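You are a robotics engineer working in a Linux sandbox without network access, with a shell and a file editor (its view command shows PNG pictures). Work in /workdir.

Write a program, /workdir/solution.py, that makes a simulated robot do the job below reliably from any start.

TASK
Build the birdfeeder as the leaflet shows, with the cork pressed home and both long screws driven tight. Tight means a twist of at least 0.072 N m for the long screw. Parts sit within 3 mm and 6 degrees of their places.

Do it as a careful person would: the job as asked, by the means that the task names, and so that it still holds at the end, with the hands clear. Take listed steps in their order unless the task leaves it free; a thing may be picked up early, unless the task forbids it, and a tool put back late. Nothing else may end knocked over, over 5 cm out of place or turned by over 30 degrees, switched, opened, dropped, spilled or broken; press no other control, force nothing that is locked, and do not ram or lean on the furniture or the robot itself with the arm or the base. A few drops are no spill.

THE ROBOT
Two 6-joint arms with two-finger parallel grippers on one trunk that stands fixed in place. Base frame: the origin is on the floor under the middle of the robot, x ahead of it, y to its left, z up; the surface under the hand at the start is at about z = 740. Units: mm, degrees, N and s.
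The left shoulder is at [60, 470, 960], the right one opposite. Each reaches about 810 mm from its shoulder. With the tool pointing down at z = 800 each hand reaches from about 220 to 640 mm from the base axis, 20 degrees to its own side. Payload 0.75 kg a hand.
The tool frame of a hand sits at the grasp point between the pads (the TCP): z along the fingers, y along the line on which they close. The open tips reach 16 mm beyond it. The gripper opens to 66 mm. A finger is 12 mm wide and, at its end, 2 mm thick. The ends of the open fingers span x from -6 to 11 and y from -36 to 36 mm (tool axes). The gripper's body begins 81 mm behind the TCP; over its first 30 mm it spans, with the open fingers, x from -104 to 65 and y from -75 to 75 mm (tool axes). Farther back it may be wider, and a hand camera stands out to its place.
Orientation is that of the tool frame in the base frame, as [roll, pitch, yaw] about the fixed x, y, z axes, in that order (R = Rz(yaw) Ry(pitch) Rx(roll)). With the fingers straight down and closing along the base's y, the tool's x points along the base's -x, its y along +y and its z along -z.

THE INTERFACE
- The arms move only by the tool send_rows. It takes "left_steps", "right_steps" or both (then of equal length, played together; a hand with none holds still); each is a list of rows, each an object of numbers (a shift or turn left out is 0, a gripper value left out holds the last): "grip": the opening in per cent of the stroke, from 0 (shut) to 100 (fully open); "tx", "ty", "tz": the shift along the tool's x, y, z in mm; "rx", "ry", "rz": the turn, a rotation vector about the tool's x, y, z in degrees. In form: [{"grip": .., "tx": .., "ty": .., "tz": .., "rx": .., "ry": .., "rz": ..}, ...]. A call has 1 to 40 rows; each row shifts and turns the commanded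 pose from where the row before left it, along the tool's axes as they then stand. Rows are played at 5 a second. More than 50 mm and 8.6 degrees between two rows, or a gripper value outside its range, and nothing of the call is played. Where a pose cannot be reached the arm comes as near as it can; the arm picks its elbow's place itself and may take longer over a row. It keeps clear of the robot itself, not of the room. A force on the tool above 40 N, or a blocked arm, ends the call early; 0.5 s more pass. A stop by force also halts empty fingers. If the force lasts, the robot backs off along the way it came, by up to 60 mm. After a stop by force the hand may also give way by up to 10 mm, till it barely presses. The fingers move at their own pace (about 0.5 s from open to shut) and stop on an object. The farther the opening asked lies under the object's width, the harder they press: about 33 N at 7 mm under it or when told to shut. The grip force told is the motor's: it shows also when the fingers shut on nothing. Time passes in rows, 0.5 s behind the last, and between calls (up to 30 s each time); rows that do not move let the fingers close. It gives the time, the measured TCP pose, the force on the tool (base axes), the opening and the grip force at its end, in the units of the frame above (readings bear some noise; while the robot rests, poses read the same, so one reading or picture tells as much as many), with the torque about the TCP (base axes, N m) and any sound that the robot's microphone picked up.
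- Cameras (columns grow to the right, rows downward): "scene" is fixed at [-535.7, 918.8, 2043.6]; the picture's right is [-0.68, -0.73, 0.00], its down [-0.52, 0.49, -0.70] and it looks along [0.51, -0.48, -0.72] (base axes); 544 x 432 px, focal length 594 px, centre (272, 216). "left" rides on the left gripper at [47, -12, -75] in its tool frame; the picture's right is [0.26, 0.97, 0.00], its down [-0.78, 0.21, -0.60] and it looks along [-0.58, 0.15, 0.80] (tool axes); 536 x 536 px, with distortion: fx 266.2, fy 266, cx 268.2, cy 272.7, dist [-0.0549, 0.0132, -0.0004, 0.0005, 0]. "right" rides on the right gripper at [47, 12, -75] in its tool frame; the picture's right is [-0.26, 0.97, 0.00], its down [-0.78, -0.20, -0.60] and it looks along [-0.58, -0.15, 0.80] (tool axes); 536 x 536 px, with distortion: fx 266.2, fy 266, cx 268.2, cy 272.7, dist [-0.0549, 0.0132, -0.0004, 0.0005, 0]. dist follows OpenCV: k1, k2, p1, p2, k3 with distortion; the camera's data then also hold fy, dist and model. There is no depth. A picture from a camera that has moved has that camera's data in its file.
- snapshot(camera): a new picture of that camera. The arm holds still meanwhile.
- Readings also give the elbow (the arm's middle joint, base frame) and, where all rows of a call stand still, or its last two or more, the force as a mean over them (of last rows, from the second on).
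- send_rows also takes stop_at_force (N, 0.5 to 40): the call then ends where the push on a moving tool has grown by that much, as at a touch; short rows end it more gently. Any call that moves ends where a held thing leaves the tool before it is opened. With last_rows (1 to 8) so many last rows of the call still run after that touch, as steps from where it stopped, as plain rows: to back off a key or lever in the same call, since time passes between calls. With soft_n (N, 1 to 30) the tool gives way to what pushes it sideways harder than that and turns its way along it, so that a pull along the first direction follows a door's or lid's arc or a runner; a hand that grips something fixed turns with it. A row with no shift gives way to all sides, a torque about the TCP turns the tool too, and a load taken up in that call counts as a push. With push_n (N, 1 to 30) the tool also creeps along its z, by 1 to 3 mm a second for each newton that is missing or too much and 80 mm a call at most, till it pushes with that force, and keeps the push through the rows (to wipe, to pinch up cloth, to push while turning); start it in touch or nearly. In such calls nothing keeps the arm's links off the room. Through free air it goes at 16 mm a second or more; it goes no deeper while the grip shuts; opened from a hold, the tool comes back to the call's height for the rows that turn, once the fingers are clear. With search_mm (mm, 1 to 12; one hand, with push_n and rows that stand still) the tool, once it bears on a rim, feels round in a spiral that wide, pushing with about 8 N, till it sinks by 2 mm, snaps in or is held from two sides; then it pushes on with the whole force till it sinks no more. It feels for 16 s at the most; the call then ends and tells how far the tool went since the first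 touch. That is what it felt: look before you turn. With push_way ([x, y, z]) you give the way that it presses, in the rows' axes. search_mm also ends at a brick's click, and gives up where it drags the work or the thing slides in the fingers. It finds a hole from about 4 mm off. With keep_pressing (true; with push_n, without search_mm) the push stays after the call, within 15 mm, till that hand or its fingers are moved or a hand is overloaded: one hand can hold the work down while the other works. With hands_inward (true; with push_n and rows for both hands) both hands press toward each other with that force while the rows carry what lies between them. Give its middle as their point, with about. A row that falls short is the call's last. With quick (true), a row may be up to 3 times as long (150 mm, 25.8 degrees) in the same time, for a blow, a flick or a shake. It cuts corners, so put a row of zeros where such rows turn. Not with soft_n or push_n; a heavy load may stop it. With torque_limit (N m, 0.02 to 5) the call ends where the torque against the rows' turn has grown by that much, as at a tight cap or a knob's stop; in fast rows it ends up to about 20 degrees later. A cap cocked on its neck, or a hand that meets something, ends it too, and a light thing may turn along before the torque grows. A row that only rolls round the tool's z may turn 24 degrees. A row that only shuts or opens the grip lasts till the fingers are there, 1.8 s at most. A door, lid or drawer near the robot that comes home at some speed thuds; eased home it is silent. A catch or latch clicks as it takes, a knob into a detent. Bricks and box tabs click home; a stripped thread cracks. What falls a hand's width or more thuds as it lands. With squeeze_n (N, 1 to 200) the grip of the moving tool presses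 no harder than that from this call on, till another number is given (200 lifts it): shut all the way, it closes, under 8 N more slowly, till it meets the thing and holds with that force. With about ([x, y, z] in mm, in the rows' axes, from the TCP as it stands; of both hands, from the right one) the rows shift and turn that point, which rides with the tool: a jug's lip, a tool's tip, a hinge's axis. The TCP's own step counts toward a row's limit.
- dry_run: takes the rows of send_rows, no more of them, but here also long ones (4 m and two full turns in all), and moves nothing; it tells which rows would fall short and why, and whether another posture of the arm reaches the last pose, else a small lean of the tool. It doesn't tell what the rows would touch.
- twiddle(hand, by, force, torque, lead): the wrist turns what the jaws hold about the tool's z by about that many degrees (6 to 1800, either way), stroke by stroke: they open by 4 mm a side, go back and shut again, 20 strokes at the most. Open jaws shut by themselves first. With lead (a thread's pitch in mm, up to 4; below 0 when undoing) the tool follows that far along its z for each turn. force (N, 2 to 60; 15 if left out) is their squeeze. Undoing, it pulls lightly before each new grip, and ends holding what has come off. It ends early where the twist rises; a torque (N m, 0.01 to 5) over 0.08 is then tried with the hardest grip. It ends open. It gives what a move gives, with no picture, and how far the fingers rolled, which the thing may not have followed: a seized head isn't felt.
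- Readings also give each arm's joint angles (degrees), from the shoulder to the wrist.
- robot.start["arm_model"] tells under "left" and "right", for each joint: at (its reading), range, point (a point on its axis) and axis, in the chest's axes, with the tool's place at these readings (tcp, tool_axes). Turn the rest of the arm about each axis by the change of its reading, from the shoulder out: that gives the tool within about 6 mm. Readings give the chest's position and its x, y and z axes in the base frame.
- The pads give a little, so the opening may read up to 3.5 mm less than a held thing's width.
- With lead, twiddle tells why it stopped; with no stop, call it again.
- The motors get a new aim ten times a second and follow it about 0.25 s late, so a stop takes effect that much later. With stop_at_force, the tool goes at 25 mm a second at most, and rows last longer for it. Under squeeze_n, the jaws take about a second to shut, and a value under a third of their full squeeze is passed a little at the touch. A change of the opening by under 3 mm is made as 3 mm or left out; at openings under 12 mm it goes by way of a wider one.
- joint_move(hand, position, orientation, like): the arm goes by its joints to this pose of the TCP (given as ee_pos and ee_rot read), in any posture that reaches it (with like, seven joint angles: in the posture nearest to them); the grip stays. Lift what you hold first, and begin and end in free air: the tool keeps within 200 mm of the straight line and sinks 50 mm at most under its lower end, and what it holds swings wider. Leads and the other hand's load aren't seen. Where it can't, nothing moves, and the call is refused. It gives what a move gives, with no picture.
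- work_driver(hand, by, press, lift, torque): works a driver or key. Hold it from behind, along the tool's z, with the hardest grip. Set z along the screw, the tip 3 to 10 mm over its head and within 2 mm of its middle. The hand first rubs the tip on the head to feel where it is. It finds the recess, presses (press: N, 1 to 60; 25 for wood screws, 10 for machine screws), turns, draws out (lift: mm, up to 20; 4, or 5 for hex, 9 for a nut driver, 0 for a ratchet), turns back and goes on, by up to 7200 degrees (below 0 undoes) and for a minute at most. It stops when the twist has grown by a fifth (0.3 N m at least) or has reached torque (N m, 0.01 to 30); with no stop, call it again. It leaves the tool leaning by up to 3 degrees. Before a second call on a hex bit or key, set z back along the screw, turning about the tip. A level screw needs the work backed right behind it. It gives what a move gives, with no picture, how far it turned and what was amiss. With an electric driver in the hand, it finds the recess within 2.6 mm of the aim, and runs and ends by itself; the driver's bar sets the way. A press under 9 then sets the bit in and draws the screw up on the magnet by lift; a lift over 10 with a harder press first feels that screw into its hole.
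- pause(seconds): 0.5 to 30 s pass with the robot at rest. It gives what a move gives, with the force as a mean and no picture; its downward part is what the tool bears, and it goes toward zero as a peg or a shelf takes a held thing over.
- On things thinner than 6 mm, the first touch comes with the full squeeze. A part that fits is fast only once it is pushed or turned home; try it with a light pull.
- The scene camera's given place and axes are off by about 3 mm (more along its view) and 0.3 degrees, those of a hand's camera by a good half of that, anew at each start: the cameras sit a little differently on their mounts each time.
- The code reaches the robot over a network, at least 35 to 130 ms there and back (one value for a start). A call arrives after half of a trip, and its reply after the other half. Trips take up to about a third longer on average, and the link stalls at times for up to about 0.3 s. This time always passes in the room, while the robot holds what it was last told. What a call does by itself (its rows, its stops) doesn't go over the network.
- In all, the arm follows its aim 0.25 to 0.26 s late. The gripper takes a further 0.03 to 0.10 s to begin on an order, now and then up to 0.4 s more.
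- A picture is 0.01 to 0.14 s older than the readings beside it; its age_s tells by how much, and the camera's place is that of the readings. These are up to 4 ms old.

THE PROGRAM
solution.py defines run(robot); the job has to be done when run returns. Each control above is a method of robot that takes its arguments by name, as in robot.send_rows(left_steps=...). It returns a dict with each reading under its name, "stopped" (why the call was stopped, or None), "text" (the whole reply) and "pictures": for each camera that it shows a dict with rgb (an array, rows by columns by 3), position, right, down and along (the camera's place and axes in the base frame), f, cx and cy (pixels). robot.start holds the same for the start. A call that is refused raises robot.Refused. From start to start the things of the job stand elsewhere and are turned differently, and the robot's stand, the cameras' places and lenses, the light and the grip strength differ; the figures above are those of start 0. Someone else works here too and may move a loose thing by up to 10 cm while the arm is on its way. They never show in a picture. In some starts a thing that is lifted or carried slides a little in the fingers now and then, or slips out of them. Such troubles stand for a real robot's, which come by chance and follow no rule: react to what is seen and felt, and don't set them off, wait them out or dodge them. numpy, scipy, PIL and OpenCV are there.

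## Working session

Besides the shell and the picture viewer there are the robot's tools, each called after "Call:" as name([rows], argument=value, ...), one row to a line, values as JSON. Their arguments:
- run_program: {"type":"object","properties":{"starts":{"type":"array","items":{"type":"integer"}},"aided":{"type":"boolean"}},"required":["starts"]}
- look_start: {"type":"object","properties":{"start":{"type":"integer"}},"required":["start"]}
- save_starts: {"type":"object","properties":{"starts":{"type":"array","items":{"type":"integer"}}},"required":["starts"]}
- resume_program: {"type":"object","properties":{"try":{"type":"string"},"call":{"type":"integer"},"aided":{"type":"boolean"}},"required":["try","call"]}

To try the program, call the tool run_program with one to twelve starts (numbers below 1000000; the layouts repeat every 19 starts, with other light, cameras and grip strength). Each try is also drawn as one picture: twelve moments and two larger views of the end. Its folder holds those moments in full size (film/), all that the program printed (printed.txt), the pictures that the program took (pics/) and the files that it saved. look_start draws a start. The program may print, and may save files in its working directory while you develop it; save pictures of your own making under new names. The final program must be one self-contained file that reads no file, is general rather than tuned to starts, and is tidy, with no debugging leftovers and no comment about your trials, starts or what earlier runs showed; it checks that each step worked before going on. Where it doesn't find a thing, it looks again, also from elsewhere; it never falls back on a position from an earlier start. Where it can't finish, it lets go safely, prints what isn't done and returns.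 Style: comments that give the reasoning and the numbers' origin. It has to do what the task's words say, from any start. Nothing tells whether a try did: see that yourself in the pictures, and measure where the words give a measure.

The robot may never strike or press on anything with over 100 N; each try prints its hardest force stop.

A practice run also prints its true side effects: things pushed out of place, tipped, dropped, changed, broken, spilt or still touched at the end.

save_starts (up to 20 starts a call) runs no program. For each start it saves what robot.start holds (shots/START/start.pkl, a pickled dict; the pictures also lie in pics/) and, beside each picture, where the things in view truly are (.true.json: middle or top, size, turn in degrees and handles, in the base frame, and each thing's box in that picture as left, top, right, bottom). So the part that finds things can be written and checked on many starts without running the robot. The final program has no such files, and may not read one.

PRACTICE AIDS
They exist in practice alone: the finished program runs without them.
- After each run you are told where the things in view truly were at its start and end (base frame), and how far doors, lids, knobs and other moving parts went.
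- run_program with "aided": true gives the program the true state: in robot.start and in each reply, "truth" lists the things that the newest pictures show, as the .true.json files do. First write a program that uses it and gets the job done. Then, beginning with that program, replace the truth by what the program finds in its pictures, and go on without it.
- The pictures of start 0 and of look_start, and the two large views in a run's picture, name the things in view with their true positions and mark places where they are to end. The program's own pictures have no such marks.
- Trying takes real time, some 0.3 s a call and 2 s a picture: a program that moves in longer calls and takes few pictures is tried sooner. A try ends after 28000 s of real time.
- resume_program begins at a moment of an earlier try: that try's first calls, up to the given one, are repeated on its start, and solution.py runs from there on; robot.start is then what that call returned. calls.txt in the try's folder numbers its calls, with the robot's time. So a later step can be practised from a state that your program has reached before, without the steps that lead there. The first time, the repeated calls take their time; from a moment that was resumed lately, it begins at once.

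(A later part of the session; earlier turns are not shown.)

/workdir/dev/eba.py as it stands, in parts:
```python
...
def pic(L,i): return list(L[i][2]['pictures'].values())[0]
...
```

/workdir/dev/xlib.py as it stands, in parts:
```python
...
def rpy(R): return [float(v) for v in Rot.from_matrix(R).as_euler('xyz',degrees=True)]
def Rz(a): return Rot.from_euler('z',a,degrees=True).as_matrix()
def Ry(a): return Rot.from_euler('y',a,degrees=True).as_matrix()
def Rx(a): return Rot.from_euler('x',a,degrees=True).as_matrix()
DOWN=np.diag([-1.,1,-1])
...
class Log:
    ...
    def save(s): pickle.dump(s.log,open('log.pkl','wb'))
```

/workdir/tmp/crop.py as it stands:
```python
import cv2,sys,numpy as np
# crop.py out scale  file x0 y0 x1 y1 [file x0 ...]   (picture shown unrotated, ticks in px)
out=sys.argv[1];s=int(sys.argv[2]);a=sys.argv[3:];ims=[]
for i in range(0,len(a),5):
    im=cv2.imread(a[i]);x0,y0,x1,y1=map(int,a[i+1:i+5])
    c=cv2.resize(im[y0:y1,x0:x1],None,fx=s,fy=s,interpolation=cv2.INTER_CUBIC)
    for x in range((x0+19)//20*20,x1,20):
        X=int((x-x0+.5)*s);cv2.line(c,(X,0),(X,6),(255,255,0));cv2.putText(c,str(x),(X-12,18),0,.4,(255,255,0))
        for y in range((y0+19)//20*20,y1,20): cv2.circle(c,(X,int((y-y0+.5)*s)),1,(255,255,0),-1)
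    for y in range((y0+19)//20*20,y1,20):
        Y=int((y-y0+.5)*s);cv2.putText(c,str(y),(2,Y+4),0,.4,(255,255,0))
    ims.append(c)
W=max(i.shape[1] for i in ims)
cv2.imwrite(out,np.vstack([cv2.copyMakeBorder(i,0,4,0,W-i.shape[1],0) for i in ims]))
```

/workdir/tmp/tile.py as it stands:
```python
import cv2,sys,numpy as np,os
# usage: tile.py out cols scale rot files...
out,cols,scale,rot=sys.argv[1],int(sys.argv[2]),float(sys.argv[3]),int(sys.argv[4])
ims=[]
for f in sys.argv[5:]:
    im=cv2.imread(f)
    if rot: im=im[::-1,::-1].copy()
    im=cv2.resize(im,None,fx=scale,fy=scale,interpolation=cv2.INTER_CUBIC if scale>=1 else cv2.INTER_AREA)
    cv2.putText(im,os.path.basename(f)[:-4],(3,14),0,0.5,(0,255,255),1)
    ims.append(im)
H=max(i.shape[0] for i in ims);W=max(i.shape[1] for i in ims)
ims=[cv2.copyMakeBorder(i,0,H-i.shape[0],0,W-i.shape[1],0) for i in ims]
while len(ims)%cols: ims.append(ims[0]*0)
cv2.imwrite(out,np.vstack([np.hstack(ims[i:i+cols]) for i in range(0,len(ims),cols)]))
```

View /workdir/tmp/a.png

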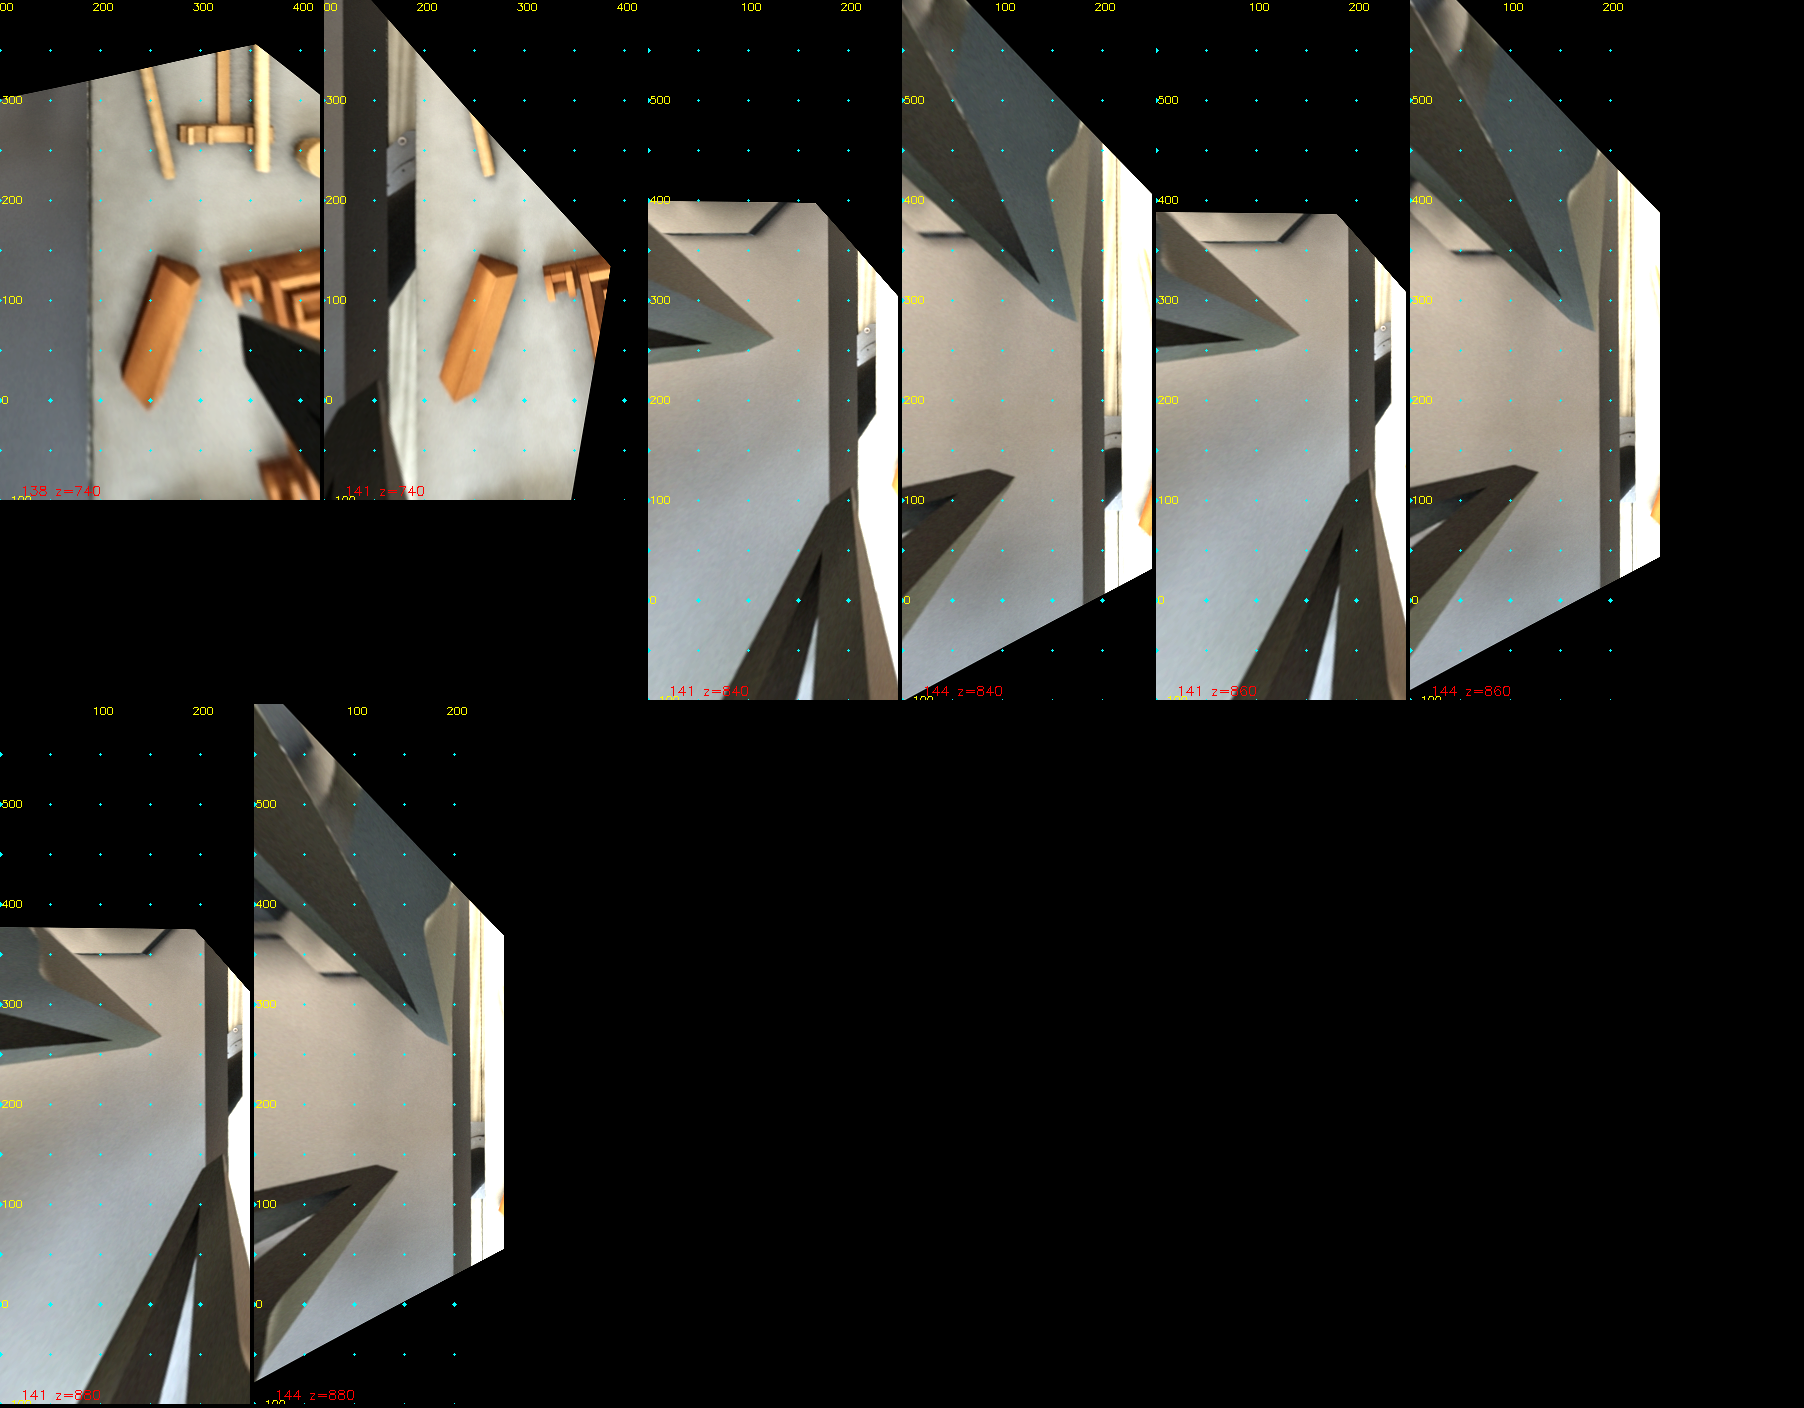

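View /workdir/tmp/b.png

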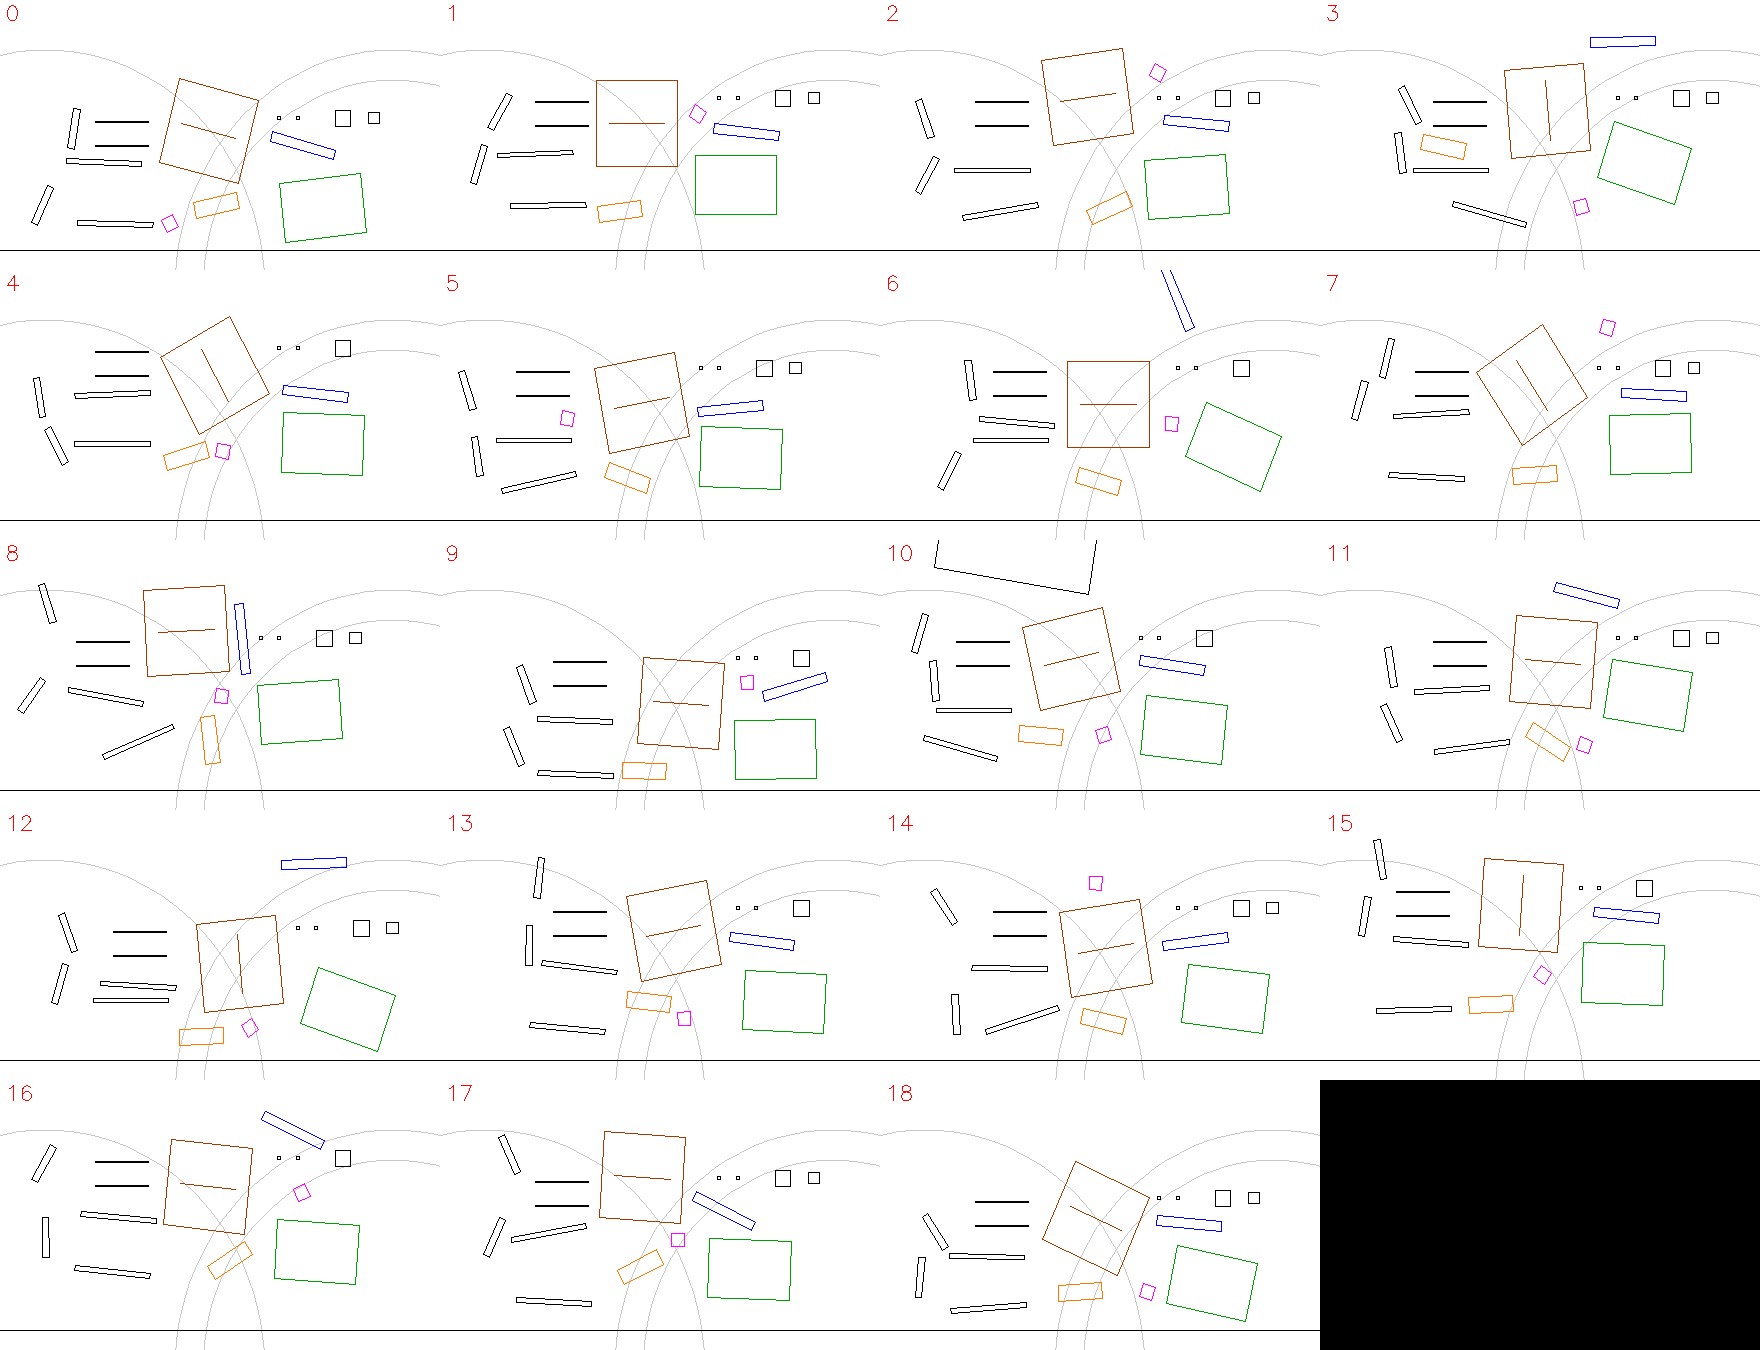

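```bash
cd /workdir && cat > solution.py <<'EOF'
import sys; sys.path.insert(0,'/workdir/dev')
from xlib import *
def run(robot):
    r=Log(robot)
    tr={}
    for t in robot.start['truth']: tr.setdefault(t['name'],[]).append(t)
    def go(h,p,R): return r.joint_move(hand=h,position=[float(v) for v in p],orientation=rpy(R))
    try:
        go('right',[300,-350,1030],DOWN)
        first=True
        for yaw,roll,grip in((90,0,36),(90,0,100),(0,0,36),(90,15,36),(90,-15,36),(90,-25,36),(180,0,36)):
            R=Rz(yaw)@Rx(roll)@DOWN
            for y,z in ((250,758),(30,758),(250,800)):
                go('left',[330,250,950],R); r.send_rows(left_steps=[{'grip':grip}])
                d=R.T@(np.array([300,y,z])-[330,250,950]); s=R.T@[-4,0,0]
                o=r.dry_run(left_steps=[dict(tx=d[0],ty=d[1],tz=d[2])]+[dict(tx=s[0],ty=s[1],tz=s[2])]*39)
                print(yaw,roll,grip,R[:,2].round(2),y,z,o['text'][:330])
                if first: print(o.keys()); first=False
        B=np.array(tr['feeder base'][0]['centre']); print(B,tr['feeder base'][0]['yaw'])
        R=Rz(-90)@Ry(-20)@DOWN
        go('left',[B[0],B[1]+135,900],R); r.send_rows(left_steps=[{'grip':100}])
        o=go('left',[B[0],B[1]+135,775],R); print(o['text'])
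        s=R.T@[0,-5,0]
        for k in range(3):
            o=r.send_rows(left_steps=[dict(tx=s[0],ty=s[1],tz=s[2])]*8); print(o['left_ee_pos'],o['left_force'],o['stopped'])
        o=r.send_rows(left_steps=[dict(tz=-30)]*3); r.snapshot(camera='left')
        r.snapshot(camera='scene')
    finally: r.save()
EOF
```

```text
(no output)
```

Call:
run_program(starts=[6], aided=true)

```text
start 6: the program ran to its end; ended at 62 s after 73 calls; force stops 1, the hardest at 40 N; side effects: none; picture: runs/007_start6/film.png
truly, at the start (base frame, mm): feeder base middle [438.0, -23.0, 754.0], turned -90.0 degrees; seed wedge middle [247.0, 4.0, 756.0], turned -106.0 degrees; feeder gable middle [499.0, 350.0, 790.0], turned -83.0 degrees; clear pane middle [460.0, 215.0, 782.0], turned -90.0 degrees; feeder perch middle [394.0, 224.0, 746.0], turned -95.0 degrees; feeder gable middle [273.0, 407.0, 790.0], turned -118.0 degrees; clear pane middle [520.0, 215.0, 782.0], turned -90.0 degrees; feeder perch middle [349.0, 240.0, 756.0], turned -90.0 degrees; green feeder roof middle [333.0, -361.0, 761.0], turned -113.0 degrees; feeder hanger middle [708.0, -209.0, 771.0], turned 23.0 degrees; filler cork middle [390.0, -194.0, 752.0], turned 177.0 degrees; long screw middle [530.0, -210.0, 812.0], turned -90.0 degrees; long screw middle [530.0, -260.0, 812.0], turned -90.0 degrees; electric cross screwdriver middle [529.0, -383.0, 899.0], turned -90.0 degrees; way bar (green end pushed in: it drives in; red: o middle [524.0, -383.0, 848.0], slid to 5.0 (shut -5.0, open 5.0); electric cross screwdriver shaft middle [530.0, -383.0, 795.0], turned to 0.0 degrees (shut 0.0, open 360.0)
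truly, at the end (base frame, mm): feeder base middle [441.0, -79.0, 754.0], turned -90.0 degrees; seed wedge middle [247.0, 4.0, 756.0], turned -106.0 degrees; feeder gable middle [499.0, 350.0, 790.0], turned -83.0 degrees; clear pane middle [460.0, 215.0, 782.0], turned -90.0 degrees; feeder perch middle [394.0, 224.0, 746.0], turned -95.0 degrees; feeder gable middle [273.0, 407.0, 790.0], turned -118.0 degrees; clear pane middle [520.0, 215.0, 782.0], turned -90.0 degrees; feeder perch middle [349.0, 240.0, 756.0], turned -90.0 degrees; green feeder roof middle [333.0, -361.0, 761.0], turned -113.0 degrees; feeder hanger middle [708.0, -209.0, 771.0], turned 23.0 degrees; filler cork middle [391.0, -206.0, 752.0], turned 171.0 degrees; long screw middle [530.0, -210.0, 812.0], turned -90.0 degrees; long screw middle [530.0, -260.0, 812.0], turned -90.0 degrees; leaflet middle [675.0, 122.0, 873.0], turned -86.0 degrees; electric cross screwdriver middle [529.0, -383.0, 899.0], turned -90.0 degrees; way bar (green end pushed in: it drives in; red: o middle [524.0, -383.0, 848.0], slid to 5.0 (shut -5.0, open 5.0)
truly, parts that move: way bar (green end pushed in: it drives in; red: o slides from -5 (shut) to 5 (open) mm: 5 at the start, 5 to 5 on the way, 5 at the end; electric cross screwdriver shaft turns from 0 (shut) to 360 (open) degrees: 0 at the start, 0 to 0 on the way, 0 at the end
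es; no clear posture reaches the last pose from here)
90 -25 36 [ 0.42 -0.   -0.91] 30 758 left hand would fall short: row 1, 2, 3, 4, 5, 6, 7, 8, 9, 10, 11, 12, 13, 14, 15, 16, 17, 18, 19, 20, 21, 22, 23, 24, 25, 26, 27, 28, 29, 30, 31, 32, 33, 34, 35, 36, 37, 38, 39, 40 (row 1: joint 6 at its end (1 is at the shoulder); short by 134.0 mm and 1.0 degrees; no clear posture reaches the last pose from here)
90 -25 36 [ 0.42 -0.   -0.91] 250 800 left hand would fall short: row 1, 2, 3, 4, 5, 6, 7, 8, 9, 10, 11, 12, 13, 14, 15, 16, 17, 18, 19, 20, 21, 22, 23, 24, 25, 26, 27, 28, 29, 30, 31, 32, 33, 34, 35, 36, 37, 38, 39, 40 (row 1: joint 6 at its end (1 is at the shoulder); short by 47.0 mm and 0.0 degrees; no clear posture reaches the last pose from here)
180 0 36 [ 0.  0. -1.] 250 758 left hand would fall short: row 26, 27, 28, 29, 30, 31, 32, 33, 34, 35, 36, 37, 38, 39, 40 (row 26: the arm would meet the robot's body; short by 4.0 mm and 0.0 degrees; no clear posture reaches the last pose from here)
180 0 36 [ 0.  0. -1.] 30 758 left hand would fall short: row 26, 27, 28, 29, 30, 31, 32, 33, 34, 35, 36, 37, 38, 39, 40 (row 26: the arm would meet the robot's body; short by 4.0 mm and 0.0 degrees; no clear posture reaches the last pose from here)
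180 0 36 [ 0.  0. -1.] 250 800 left hand would fall short: row 28, 29, 30, 31, 32, 33, 34, 35, 36, 37, 38, 39, 40 (row 28: the arm would meet the robot's body; short by 6.0 mm and 0.0 degrees; no clear posture reaches the last pose from here)
[438. -23. 754.] -90.0
t: 53.7
left_ee_pos: [434.5, 112.8, 770.1]
left_ee_rot: [-179.4, 19.6, 89.8]
left_force: [0.7, -1.2, 2.9]
left_wrist_torque: [0.05, 0.08, -0.08]
left_grip_width: 65.9
left_gripper_force: 0.1
left_joint angles: [37.6, 41.1, 0.0, 87.7, 24.1, 42.0, -69.5]
left_elbow: [252.3, 321.9, 1147.1]
right_ee_pos: [298.3, -350.6, 1024.4]
right_ee_rot: [-179.5, -0.8, -180.0]
right_force: [1.2, 1.4, -0.2]
right_wrist_torque: [0.01, -0.01, -0.02]
right_grip_width: 65.9
right_gripper_force: 0.0
right_joint angles: [26.7, -16.3, 0.0, 114.1, -0.1, 83.3, 26.7]
right_elbow: [36.0, -481.8, 1265.0]
chest position: [0.1, -0.1, 959.8]
chest axes: [[1.0, 0.0, 0.0], [0.0, 1.0, 0.0], [0.0, 0.0, 1.0]]
[436.7, 83.3, 766.1] [-9.3, 10.0, 3.6] None
[437.3, 41.6, 764.6] [-10.6, 11.9, 3.3] None
[454.6, 38.0, 760.6] [10.3, -9.2, 0.0] stopped in row 8 (left hand): the force on the tool passed its limit at 40 N (the readings are from after the stop); the commanded pose is now the measured one
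```

```bash
cd /workdir && sed -E 's/row ([0-9]+), [0-9, ]*\(/\1.. (/' runs/007_start6/printed.txt | head -24 | cut -c1-200
```

```text
90 0 36 [ 0.  0. -1.] 250 758 left hand would fall short: 14.. (row 14: the arm would meet the robot's body; short by 4.0 mm and 0.0 degrees; no clear posture reaches the last pose from here)
dict_keys(['stopped', 'text', 'left hand would fall short', 'truth', 'pictures'])
90 0 36 [ 0.  0. -1.] 30 758 left hand would fall short: 14.. (row 14: the arm would meet the robot's body; short by 5.0 mm and 0.0 degrees; no clear posture reaches the last pose from here)
90 0 36 [ 0.  0. -1.] 250 800 left hand would fall short: 24.. (row 24: the arm would meet the robot's body; short by 4.0 mm and 0.0 degrees; no clear posture reaches the last pose from here)
90 0 100 [ 0.  0. -1.] 250 758 left hand would fall short: 14.. (row 14: the arm would meet the robot's body; short by 4.0 mm and 0.0 degrees; no clear posture reaches the last pose from here)
90 0 100 [ 0.  0. -1.] 30 758 left hand would fall short: 14.. (row 14: the arm would meet the robot's body; short by 5.0 mm and 0.0 degrees; no clear posture reaches the last pose from here)
90 0 100 [ 0.  0. -1.] 250 800 left hand would fall short: 19.. (row 19: the arm would meet the robot's body; short by 6.0 mm and 0.0 degrees; no clear posture reaches the last pose from here)
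0 0 36 [ 0.  0. -1.] 250 758 left hand would fall short: 18.. (row 18: the arm would meet the robot's body; short by 7.0 mm and 0.0 degrees; no clear posture reaches the last pose from here)
0 0 36 [ 0.  0. -1.] 30 758 left hand would fall short: 18.. (row 18: the arm would meet the robot's body; short by 5.0 mm and 0.0 degrees; no clear posture reaches the last pose from here)
0 0 36 [ 0.  0. -1.] 250 800 left hand would fall short: 28.. (row 28: the arm would meet the robot's body; short by 4.0 mm and 0.0 degrees; no clear posture reaches the last pose from here)
90 15 36 [-0.26  0.   -0.97] 250 758 left hand would fall short: 26.. (row 26: the arm would meet the robot's body; short by 4.0 mm and 0.0 degrees; no clear posture reaches the last pose from here)
90 15 36 [-0.26  0.   -0.97] 30 758 left hand would fall short: 26.. (row 26: the arm would meet the robot's body; short by 3.0 mm and 0.0 degrees; no clear posture reaches the last pose from here)
90 15 36 [-0.26  0.   -0.97] 250 800 left hand would fall short: 27.. (row 27: the arm would meet the robot's body; short by 7.0 mm and 0.0 degrees; no clear posture reaches the last pose from here)
90 -15 36 [ 0.26 -0.   -0.97] 250 758 left hand would fall short: 7.. (row 7: joint 6 at its end (1 is at the shoulder); short by 6.0 mm and 1.0 degrees; no clear posture reaches the last pose from he
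90 -15 36 [ 0.26 -0.   -0.97] 30 758 left hand would fall short: 8.. (row 8: the arm would meet the robot's body; short by 5.0 mm and 0.0 degrees; no clear posture reaches the last pose from here)
90 -15 36 [ 0.26 -0.   -0.97] 250 800 left hand would fall short: 19.. (row 19: joint 6 at its end (1 is at the shoulder); short by 5.0 mm and 1.0 degrees; no clear posture reaches the last pose from 
90 -25 36 [ 0.42 -0.   -0.91] 250 758 left hand would fall short: 1.. (row 1: joint 6 at its end (1 is at the shoulder); short by 86.0 mm and 0.0 degrees; no clear posture reaches the last pose from h
90 -25 36 [ 0.42 -0.   -0.91] 30 758 left hand would fall short: 1.. (row 1: joint 6 at its end (1 is at the shoulder); short by 134.0 mm and 1.0 degrees; no clear posture reaches the last pose from h
90 -25 36 [ 0.42 -0.   -0.91] 250 800 left hand would fall short: 1.. (row 1: joint 6 at its end (1 is at the shoulder); short by 47.0 mm and 0.0 degrees; no clear posture reaches the last pose from h
180 0 36 [ 0.  0. -1.] 250 758 left hand would fall short: 26.. (row 26: the arm would meet the robot's body; short by 4.0 mm and 0.0 degrees; no clear posture reaches the last pose from here)
180 0 36 [ 0.  0. -1.] 30 758 left hand would fall short: 26.. (row 26: the arm would meet the robot's body; short by 4.0 mm and 0.0 degrees; no clear posture reaches the last pose from here)
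180 0 36 [ 0.  0. -1.] 250 800 left hand would fall short: 28.. (row 28: the arm would meet the robot's body; short by 6.0 mm and 0.0 degrees; no clear posture reaches the last pose from here)
[438. -23. 754.] -90.0
t: 53.7
```

View /workdir/runs/007_start6/film.png

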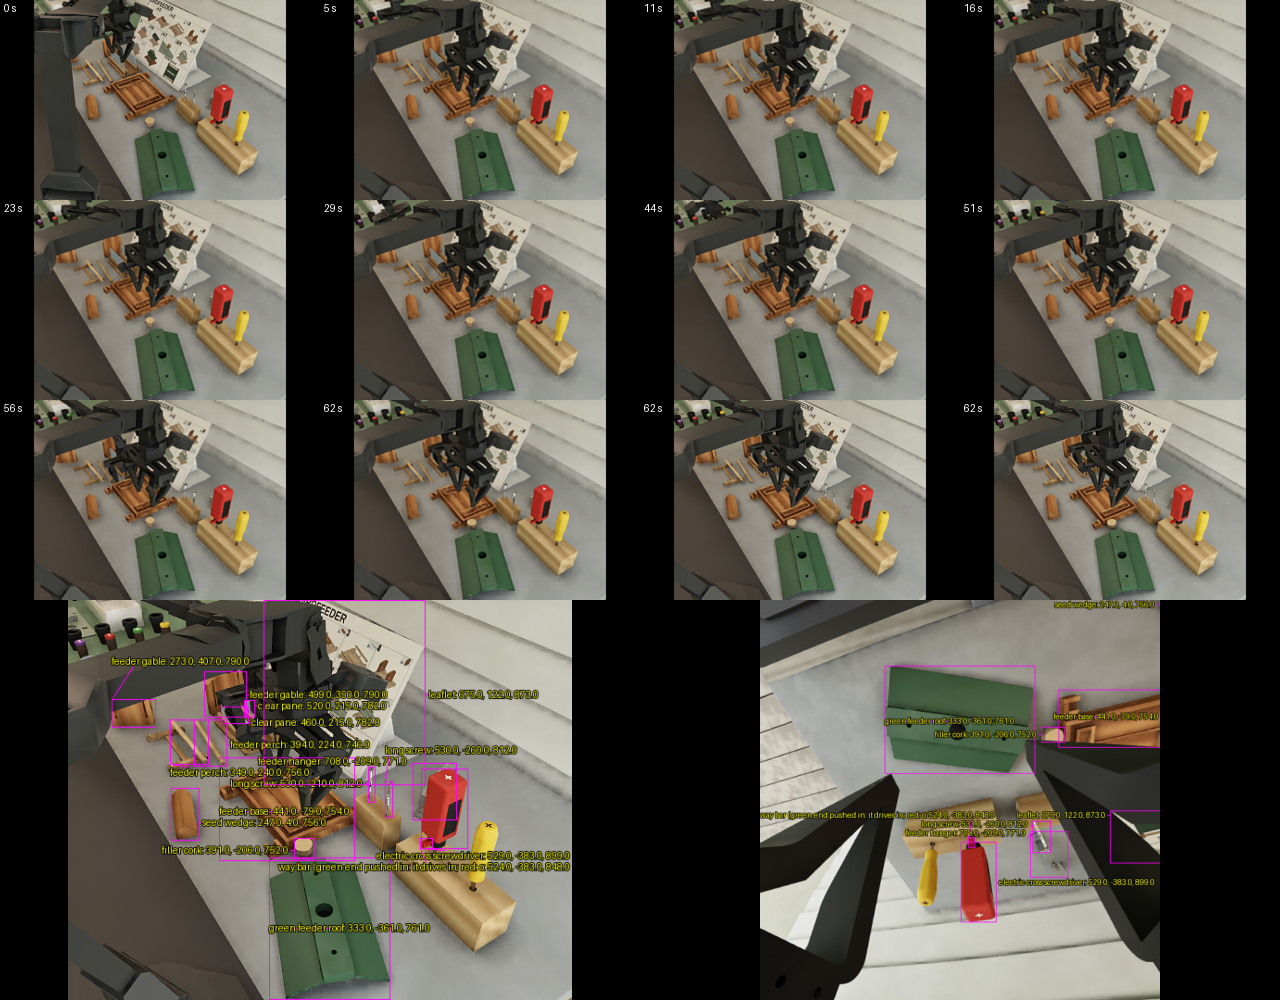

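```bash
cd /workdir
cat > solution.py <<'EOF'
import sys,re; sys.path.insert(0,'/workdir/dev')
from xlib import *
def run(robot):
    r=Log(robot); out=[]
    def go(h,p,R): return r.joint_move(hand=h,position=[float(v) for v in p],orientation=rpy(R))
    rng=np.random.default_rng(0)
    try:
        go('right',[300,-350,1030],DOWN)
        for grip in (0,36,100):
          for yaw in (0,90,180,-90):
            R0=Rz(yaw+(20 if yaw==90 else 0))@DOWN; p0=np.array([330,250,950]); go('left',p0,R0); r.send_rows(left_steps=[{'grip':grip}])
            for k in range(14):
                lean=[0,0,5,10,20,30,40,50][k] if k<8 else rng.uniform(0,35); z=[757,780][k%2] if k<2 else 755 if k<8 else rng.uniform(750,860)
                R=Ry(lean)@Rx(rng.uniform(-25,25)*(k>=8))@Rz(yaw+rng.uniform(-30,30)*(k>=8))@DOWN
                p=np.array([270,330 if yaw!=90 else 560,z]); d=R0.T@(p-p0); w=Rot.from_matrix(R0.T@R).as_rotvec(degrees=True); s=R.T@[-3,0,0]
                o=r.dry_run(left_steps=[dict(tx=d[0],ty=d[1],tz=d[2],rx=w[0],ry=w[1],rz=w[2])]+[dict(tx=s[0],ty=s[1],tz=s[2])]*39)
                m=re.search(r'\(row (\d+): (.*?);',o['text'])
                if m and 'body' in m[2]: out.append((grip,R,p-[3*(int(m[1])-1.5),0,0])); 
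                if k<8: print(grip,yaw,lean,z,(270-3*(int(m[1])-1.5),m[2][:25]) if m else None)
    finally: pickle.dump(out,open('keep.pkl','wb'))
EOF
cat > tmp/t.py <<'EOF'
exec(open('/workdir/dev/eba.py').read())
L=pickle.load(open('runs/005_start6/log.pkl','rb'))
last=None;g=None
for i,(n,k,r) in enumerate(L):
    if n=='send_rows' and any('grip' in s for v in k.values() if isinstance(v,list) for s in v):
        h='left' if 'left_steps' in k else 'right'
        j=next(j for j in range(i,len(L)) if L[j][0]=='snapshot'); print(i,j,h,r[h+'_grip_width'])
        cv2.imwrite(f'tmp/f_{h}_{j}.png',pic(L,j)['rgb'][:,:,::-1])
EOF
python tmp/t.py
```

```text
111 112 left 65.9
113 114 left 52.9
115 116 left 40.0
117 118 left 30.0
119 120 left 20.0
121 122 left 11.9
123 124 left 5.9
125 126 left 0.0
127 128 left 65.9
330 331 right 65.9
332 333 right 52.9
334 335 right 40.0
336 337 right 30.0
338 339 right 20.0
340 341 right 11.9
342 343 right 5.9
344 345 right 0.0
346 347 right 65.6
```

Call:
run_program(starts=[9], aided=true)

```text
start 9: the program ran to its end; ended at 54 s after 193 calls; force stops 0; side effects: none; picture: runs/008_start9/film.png
truly, at the start (base frame, mm): feeder base middle [366.0, -57.0, 754.0], turned -94.0 degrees; seed wedge middle [198.0, 43.0, 756.0], turned -91.0 degrees; feeder gable middle [414.0, 361.0, 790.0], turned -69.0 degrees; clear pane middle [410.0, 215.0, 782.0], turned -90.0 degrees; feeder perch middle [188.0, 228.0, 746.0], turned -92.0 degrees; feeder gable middle [259.0, 395.0, 790.0], turned -65.0 degrees; clear pane middle [470.0, 215.0, 782.0], turned -90.0 degrees; feeder perch middle [324.0, 230.0, 746.0], turned -92.0 degrees; green feeder roof middle [251.0, -312.0, 761.0], turned -89.0 degrees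; feeder hanger middle [408.0, -365.0, 771.0], turned -74.0 degrees; filler cork middle [418.0, -236.0, 752.0], turned -179.0 degrees; long screw middle [480.0, -210.0, 812.0], turned -90.0 degrees; long screw middle [480.0, -260.0, 812.0], turned -90.0 degrees; electric cross screwdriver middle [479.0, -383.0, 899.0], turned -90.0 degrees; way bar (green end pushed in: it drives in; red: o middle [474.0, -383.0, 848.0], slid to 5.0 (shut -5.0, open 5.0); electric cross screwdriver shaft middle [480.0, -383.0, 795.0], turned to 0.0 degrees (shut 0.0, open 360.0)
truly, at the end (base frame, mm): feeder base middle [366.0, -57.0, 754.0], turned -94.0 degrees; seed wedge middle [198.0, 43.0, 756.0], turned -91.0 degrees; feeder gable middle [414.0, 361.0, 790.0], turned -69.0 degrees; clear pane middle [410.0, 215.0, 782.0], turned -90.0 degrees; feeder perch middle [188.0, 228.0, 746.0], turned -92.0 degrees; feeder gable middle [259.0, 395.0, 790.0], turned -65.0 degrees; clear pane middle [470.0, 215.0, 782.0], turned -90.0 degrees; feeder perch middle [324.0, 230.0, 746.0], turned -92.0 degrees; green feeder roof middle [251.0, -312.0, 761.0], turned -89.0 degrees; feeder hanger middle [408.0, -365.0, 771.0], turned -74.0 degrees; filler cork middle [418.0, -236.0, 752.0], turned -179.0 degrees; long screw middle [480.0, -210.0, 812.0], turned -90.0 degrees; long screw middle [480.0, -260.0, 812.0], turned -90.0 degrees; electric cross screwdriver middle [479.0, -383.0, 899.0], turned -90.0 degrees; way bar (green end pushed in: it drives in; red: o middle [474.0, -383.0, 848.0], slid to 5.0 (shut -5.0, open 5.0); cross screwdriver middle [480.0, -466.0, 841.0], turned -90.0 degrees
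truly, parts that move: way bar (green end pushed in: it drives in; red: o slides from -5 (shut) to 5 (open) mm: 5 at the start, 5 to 5 on the way, 5 at the end; electric cross screwdriver shaft turns from 0 (shut) to 360 (open) degrees: 0 at the start, 0 to 0 on the way, 0 at the end
et the ro')
36 90 50 755 (187.5, 'the arm would meet the ro')
36 180 0 757 (202.5, 'the arm would meet the ro')
36 180 0 780 (202.5, 'the arm would meet the ro')
36 180 5 755 (196.5, 'the arm would meet the ro')
36 180 10 755 (193.5, 'the arm would meet the ro')
36 180 20 755 (181.5, 'the arm would meet the ro')
36 180 30 755 (178.5, 'the arm would meet the ro')
36 180 40 755 (175.5, 'the arm would meet the ro')
36 180 50 755 (172.5, 'the arm would meet the ro')
36 -90 0 757 (250.5, 'the arm would meet the ro')
36 -90 0 780 (214.5, 'the arm would meet the ro')
36 -90 5 755 (244.5, 'the arm would meet the ro')
36 -90 10 755 (208.5, 'the arm would meet the ro')
36 -90 20 755 (196.5, 'the arm would meet the ro')
36 -90 30 755 (193.5, 'the arm would meet the ro')
36 -90 40 755 (190.5, 'the arm would meet the ro')
36 -90 50 755 (187.5, 'the arm would meet the ro')
100 0 0 757 (235.5, 'the arm would meet the ro')
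100 0 0 780 (202.5, 'the arm would meet the ro')
100 0 5 755 (226.5, 'the arm would meet the ro')
100 0 10 755 (217.5, 'the arm would meet the ro')
100 0 20 755 (184.5, 'the arm would meet the ro')
100 0 30 755 (181.5, 'the arm would meet the ro')
100 0 40 755 (178.5, 'the arm would meet the ro')
100 0 50 755 (175.5, 'the arm would meet the ro')
100 90 0 757 (250.5, 'the arm would meet the ro')
100 90 0 780 (235.5, 'the arm would meet the ro')
100 90 5 755 (241.5, 'the arm would meet the ro')
100 90 10 755 (226.5, 'the arm would meet the ro')
100 90 20 755 (217.5, 'the arm would meet the ro')
100 90 30 755 (211.5, 'the arm would meet the ro')
100 90 40 755 (208.5, 'the arm would meet the ro')
100 90 50 755 (208.5, 'the arm would meet the ro')
100 180 0 757 (202.5, 'the arm would meet the ro')
100 180 0 780 (202.5, 'the arm would meet the ro')
100 180 5 755 (196.5, 'the arm would meet the ro')
100 180 10 755 (193.5, 'the arm would meet the ro')
100 180 20 755 (181.5, 'the arm would meet the ro')
100 180 30 755 (178.5, 'the arm would meet the ro')
100 180 40 755 (175.5, 'the arm would meet the ro')
100 180 50 755 (172.5, 'the arm would meet the ro')
100 -90 0 757 (250.5, 'the arm would meet the ro')
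100 -90 0 780 (235.5, 'the arm would meet the ro')
100 -90 5 755 (244.5, 'the arm would meet the ro')
100 -90 10 755 (226.5, 'the arm would meet the ro')
100 -90 20 755 (214.5, 'the arm would meet the ro')
100 -90 30 755 (211.5, 'the arm would meet the ro')
100 -90 40 755 (208.5, 'the arm would meet the ro')
100 -90 50 755 (211.5, 'the arm would meet the ro')
```

```bash
cd /workdir && awk '{gsub(/[(,]/,""); k=$1" "$2; a[k]=a[k]" "$3"/"$4":"$5} END{for(k in a) print k":"a[k]}' runs/008_start9/printed.txt | sort -n; python tmp/crop.py tmp/a.png 3 tmp/f_left_112.png 0 170 536 536 ; python tmp/tile.py tmp/b.png 4 0.8 0 tmp/f_left_{112,116,120,126}.png tmp/f_right_{331,335,339,345}.png
```

```text
0 -90: 0/757:250.5 0/780:199.5 5/755:244.5 10/755:208.5 20/755:184.5 30/755:181.5 40/755:178.5 50/755:172.5
0 0: 0/757:235.5 0/780:202.5 5/755:226.5 10/755:217.5 20/755:184.5 30/755:181.5 40/755:178.5 50/755:175.5
0 180: 0/757:202.5 0/780:202.5 5/755:196.5 10/755:193.5 20/755:181.5 30/755:178.5 40/755:175.5 50/755:172.5
0 90: 0/757:250.5 0/780:223.5 5/755:241.5 10/755:208.5 20/755:190.5 30/755:181.5 40/755:178.5 50/755:172.5
36 -90: 0/757:250.5 0/780:214.5 5/755:244.5 10/755:208.5 20/755:196.5 30/755:193.5 40/755:190.5 50/755:187.5
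36 0: 0/757:235.5 0/780:202.5 5/755:226.5 10/755:217.5 20/755:184.5 30/755:181.5 40/755:178.5 50/755:175.5
36 180: 0/757:202.5 0/780:202.5 5/755:196.5 10/755:193.5 20/755:181.5 30/755:178.5 40/755:175.5 50/755:172.5
36 90: 0/757:250.5 0/780:223.5 5/755:241.5 10/755:208.5 20/755:196.5 30/755:190.5 40/755:190.5 50/755:187.5
100 -90: 0/757:250.5 0/780:235.5 5/755:244.5 10/755:226.5 20/755:214.5 30/755:211.5 40/755:208.5 50/755:211.5
100 0: 0/757:235.5 0/780:202.5 5/755:226.5 10/755:217.5 20/755:184.5 30/755:181.5 40/755:178.5 50/755:175.5
100 180: 0/757:202.5 0/780:202.5 5/755:196.5 10/755:193.5 20/755:181.5 30/755:178.5 40/755:175.5 50/755:172.5
100 90: 0/757:250.5 0/780:235.5 5/755:241.5 10/755:226.5 20/755:217.5 30/755:211.5 40/755:208.5 50/755:208.5
```

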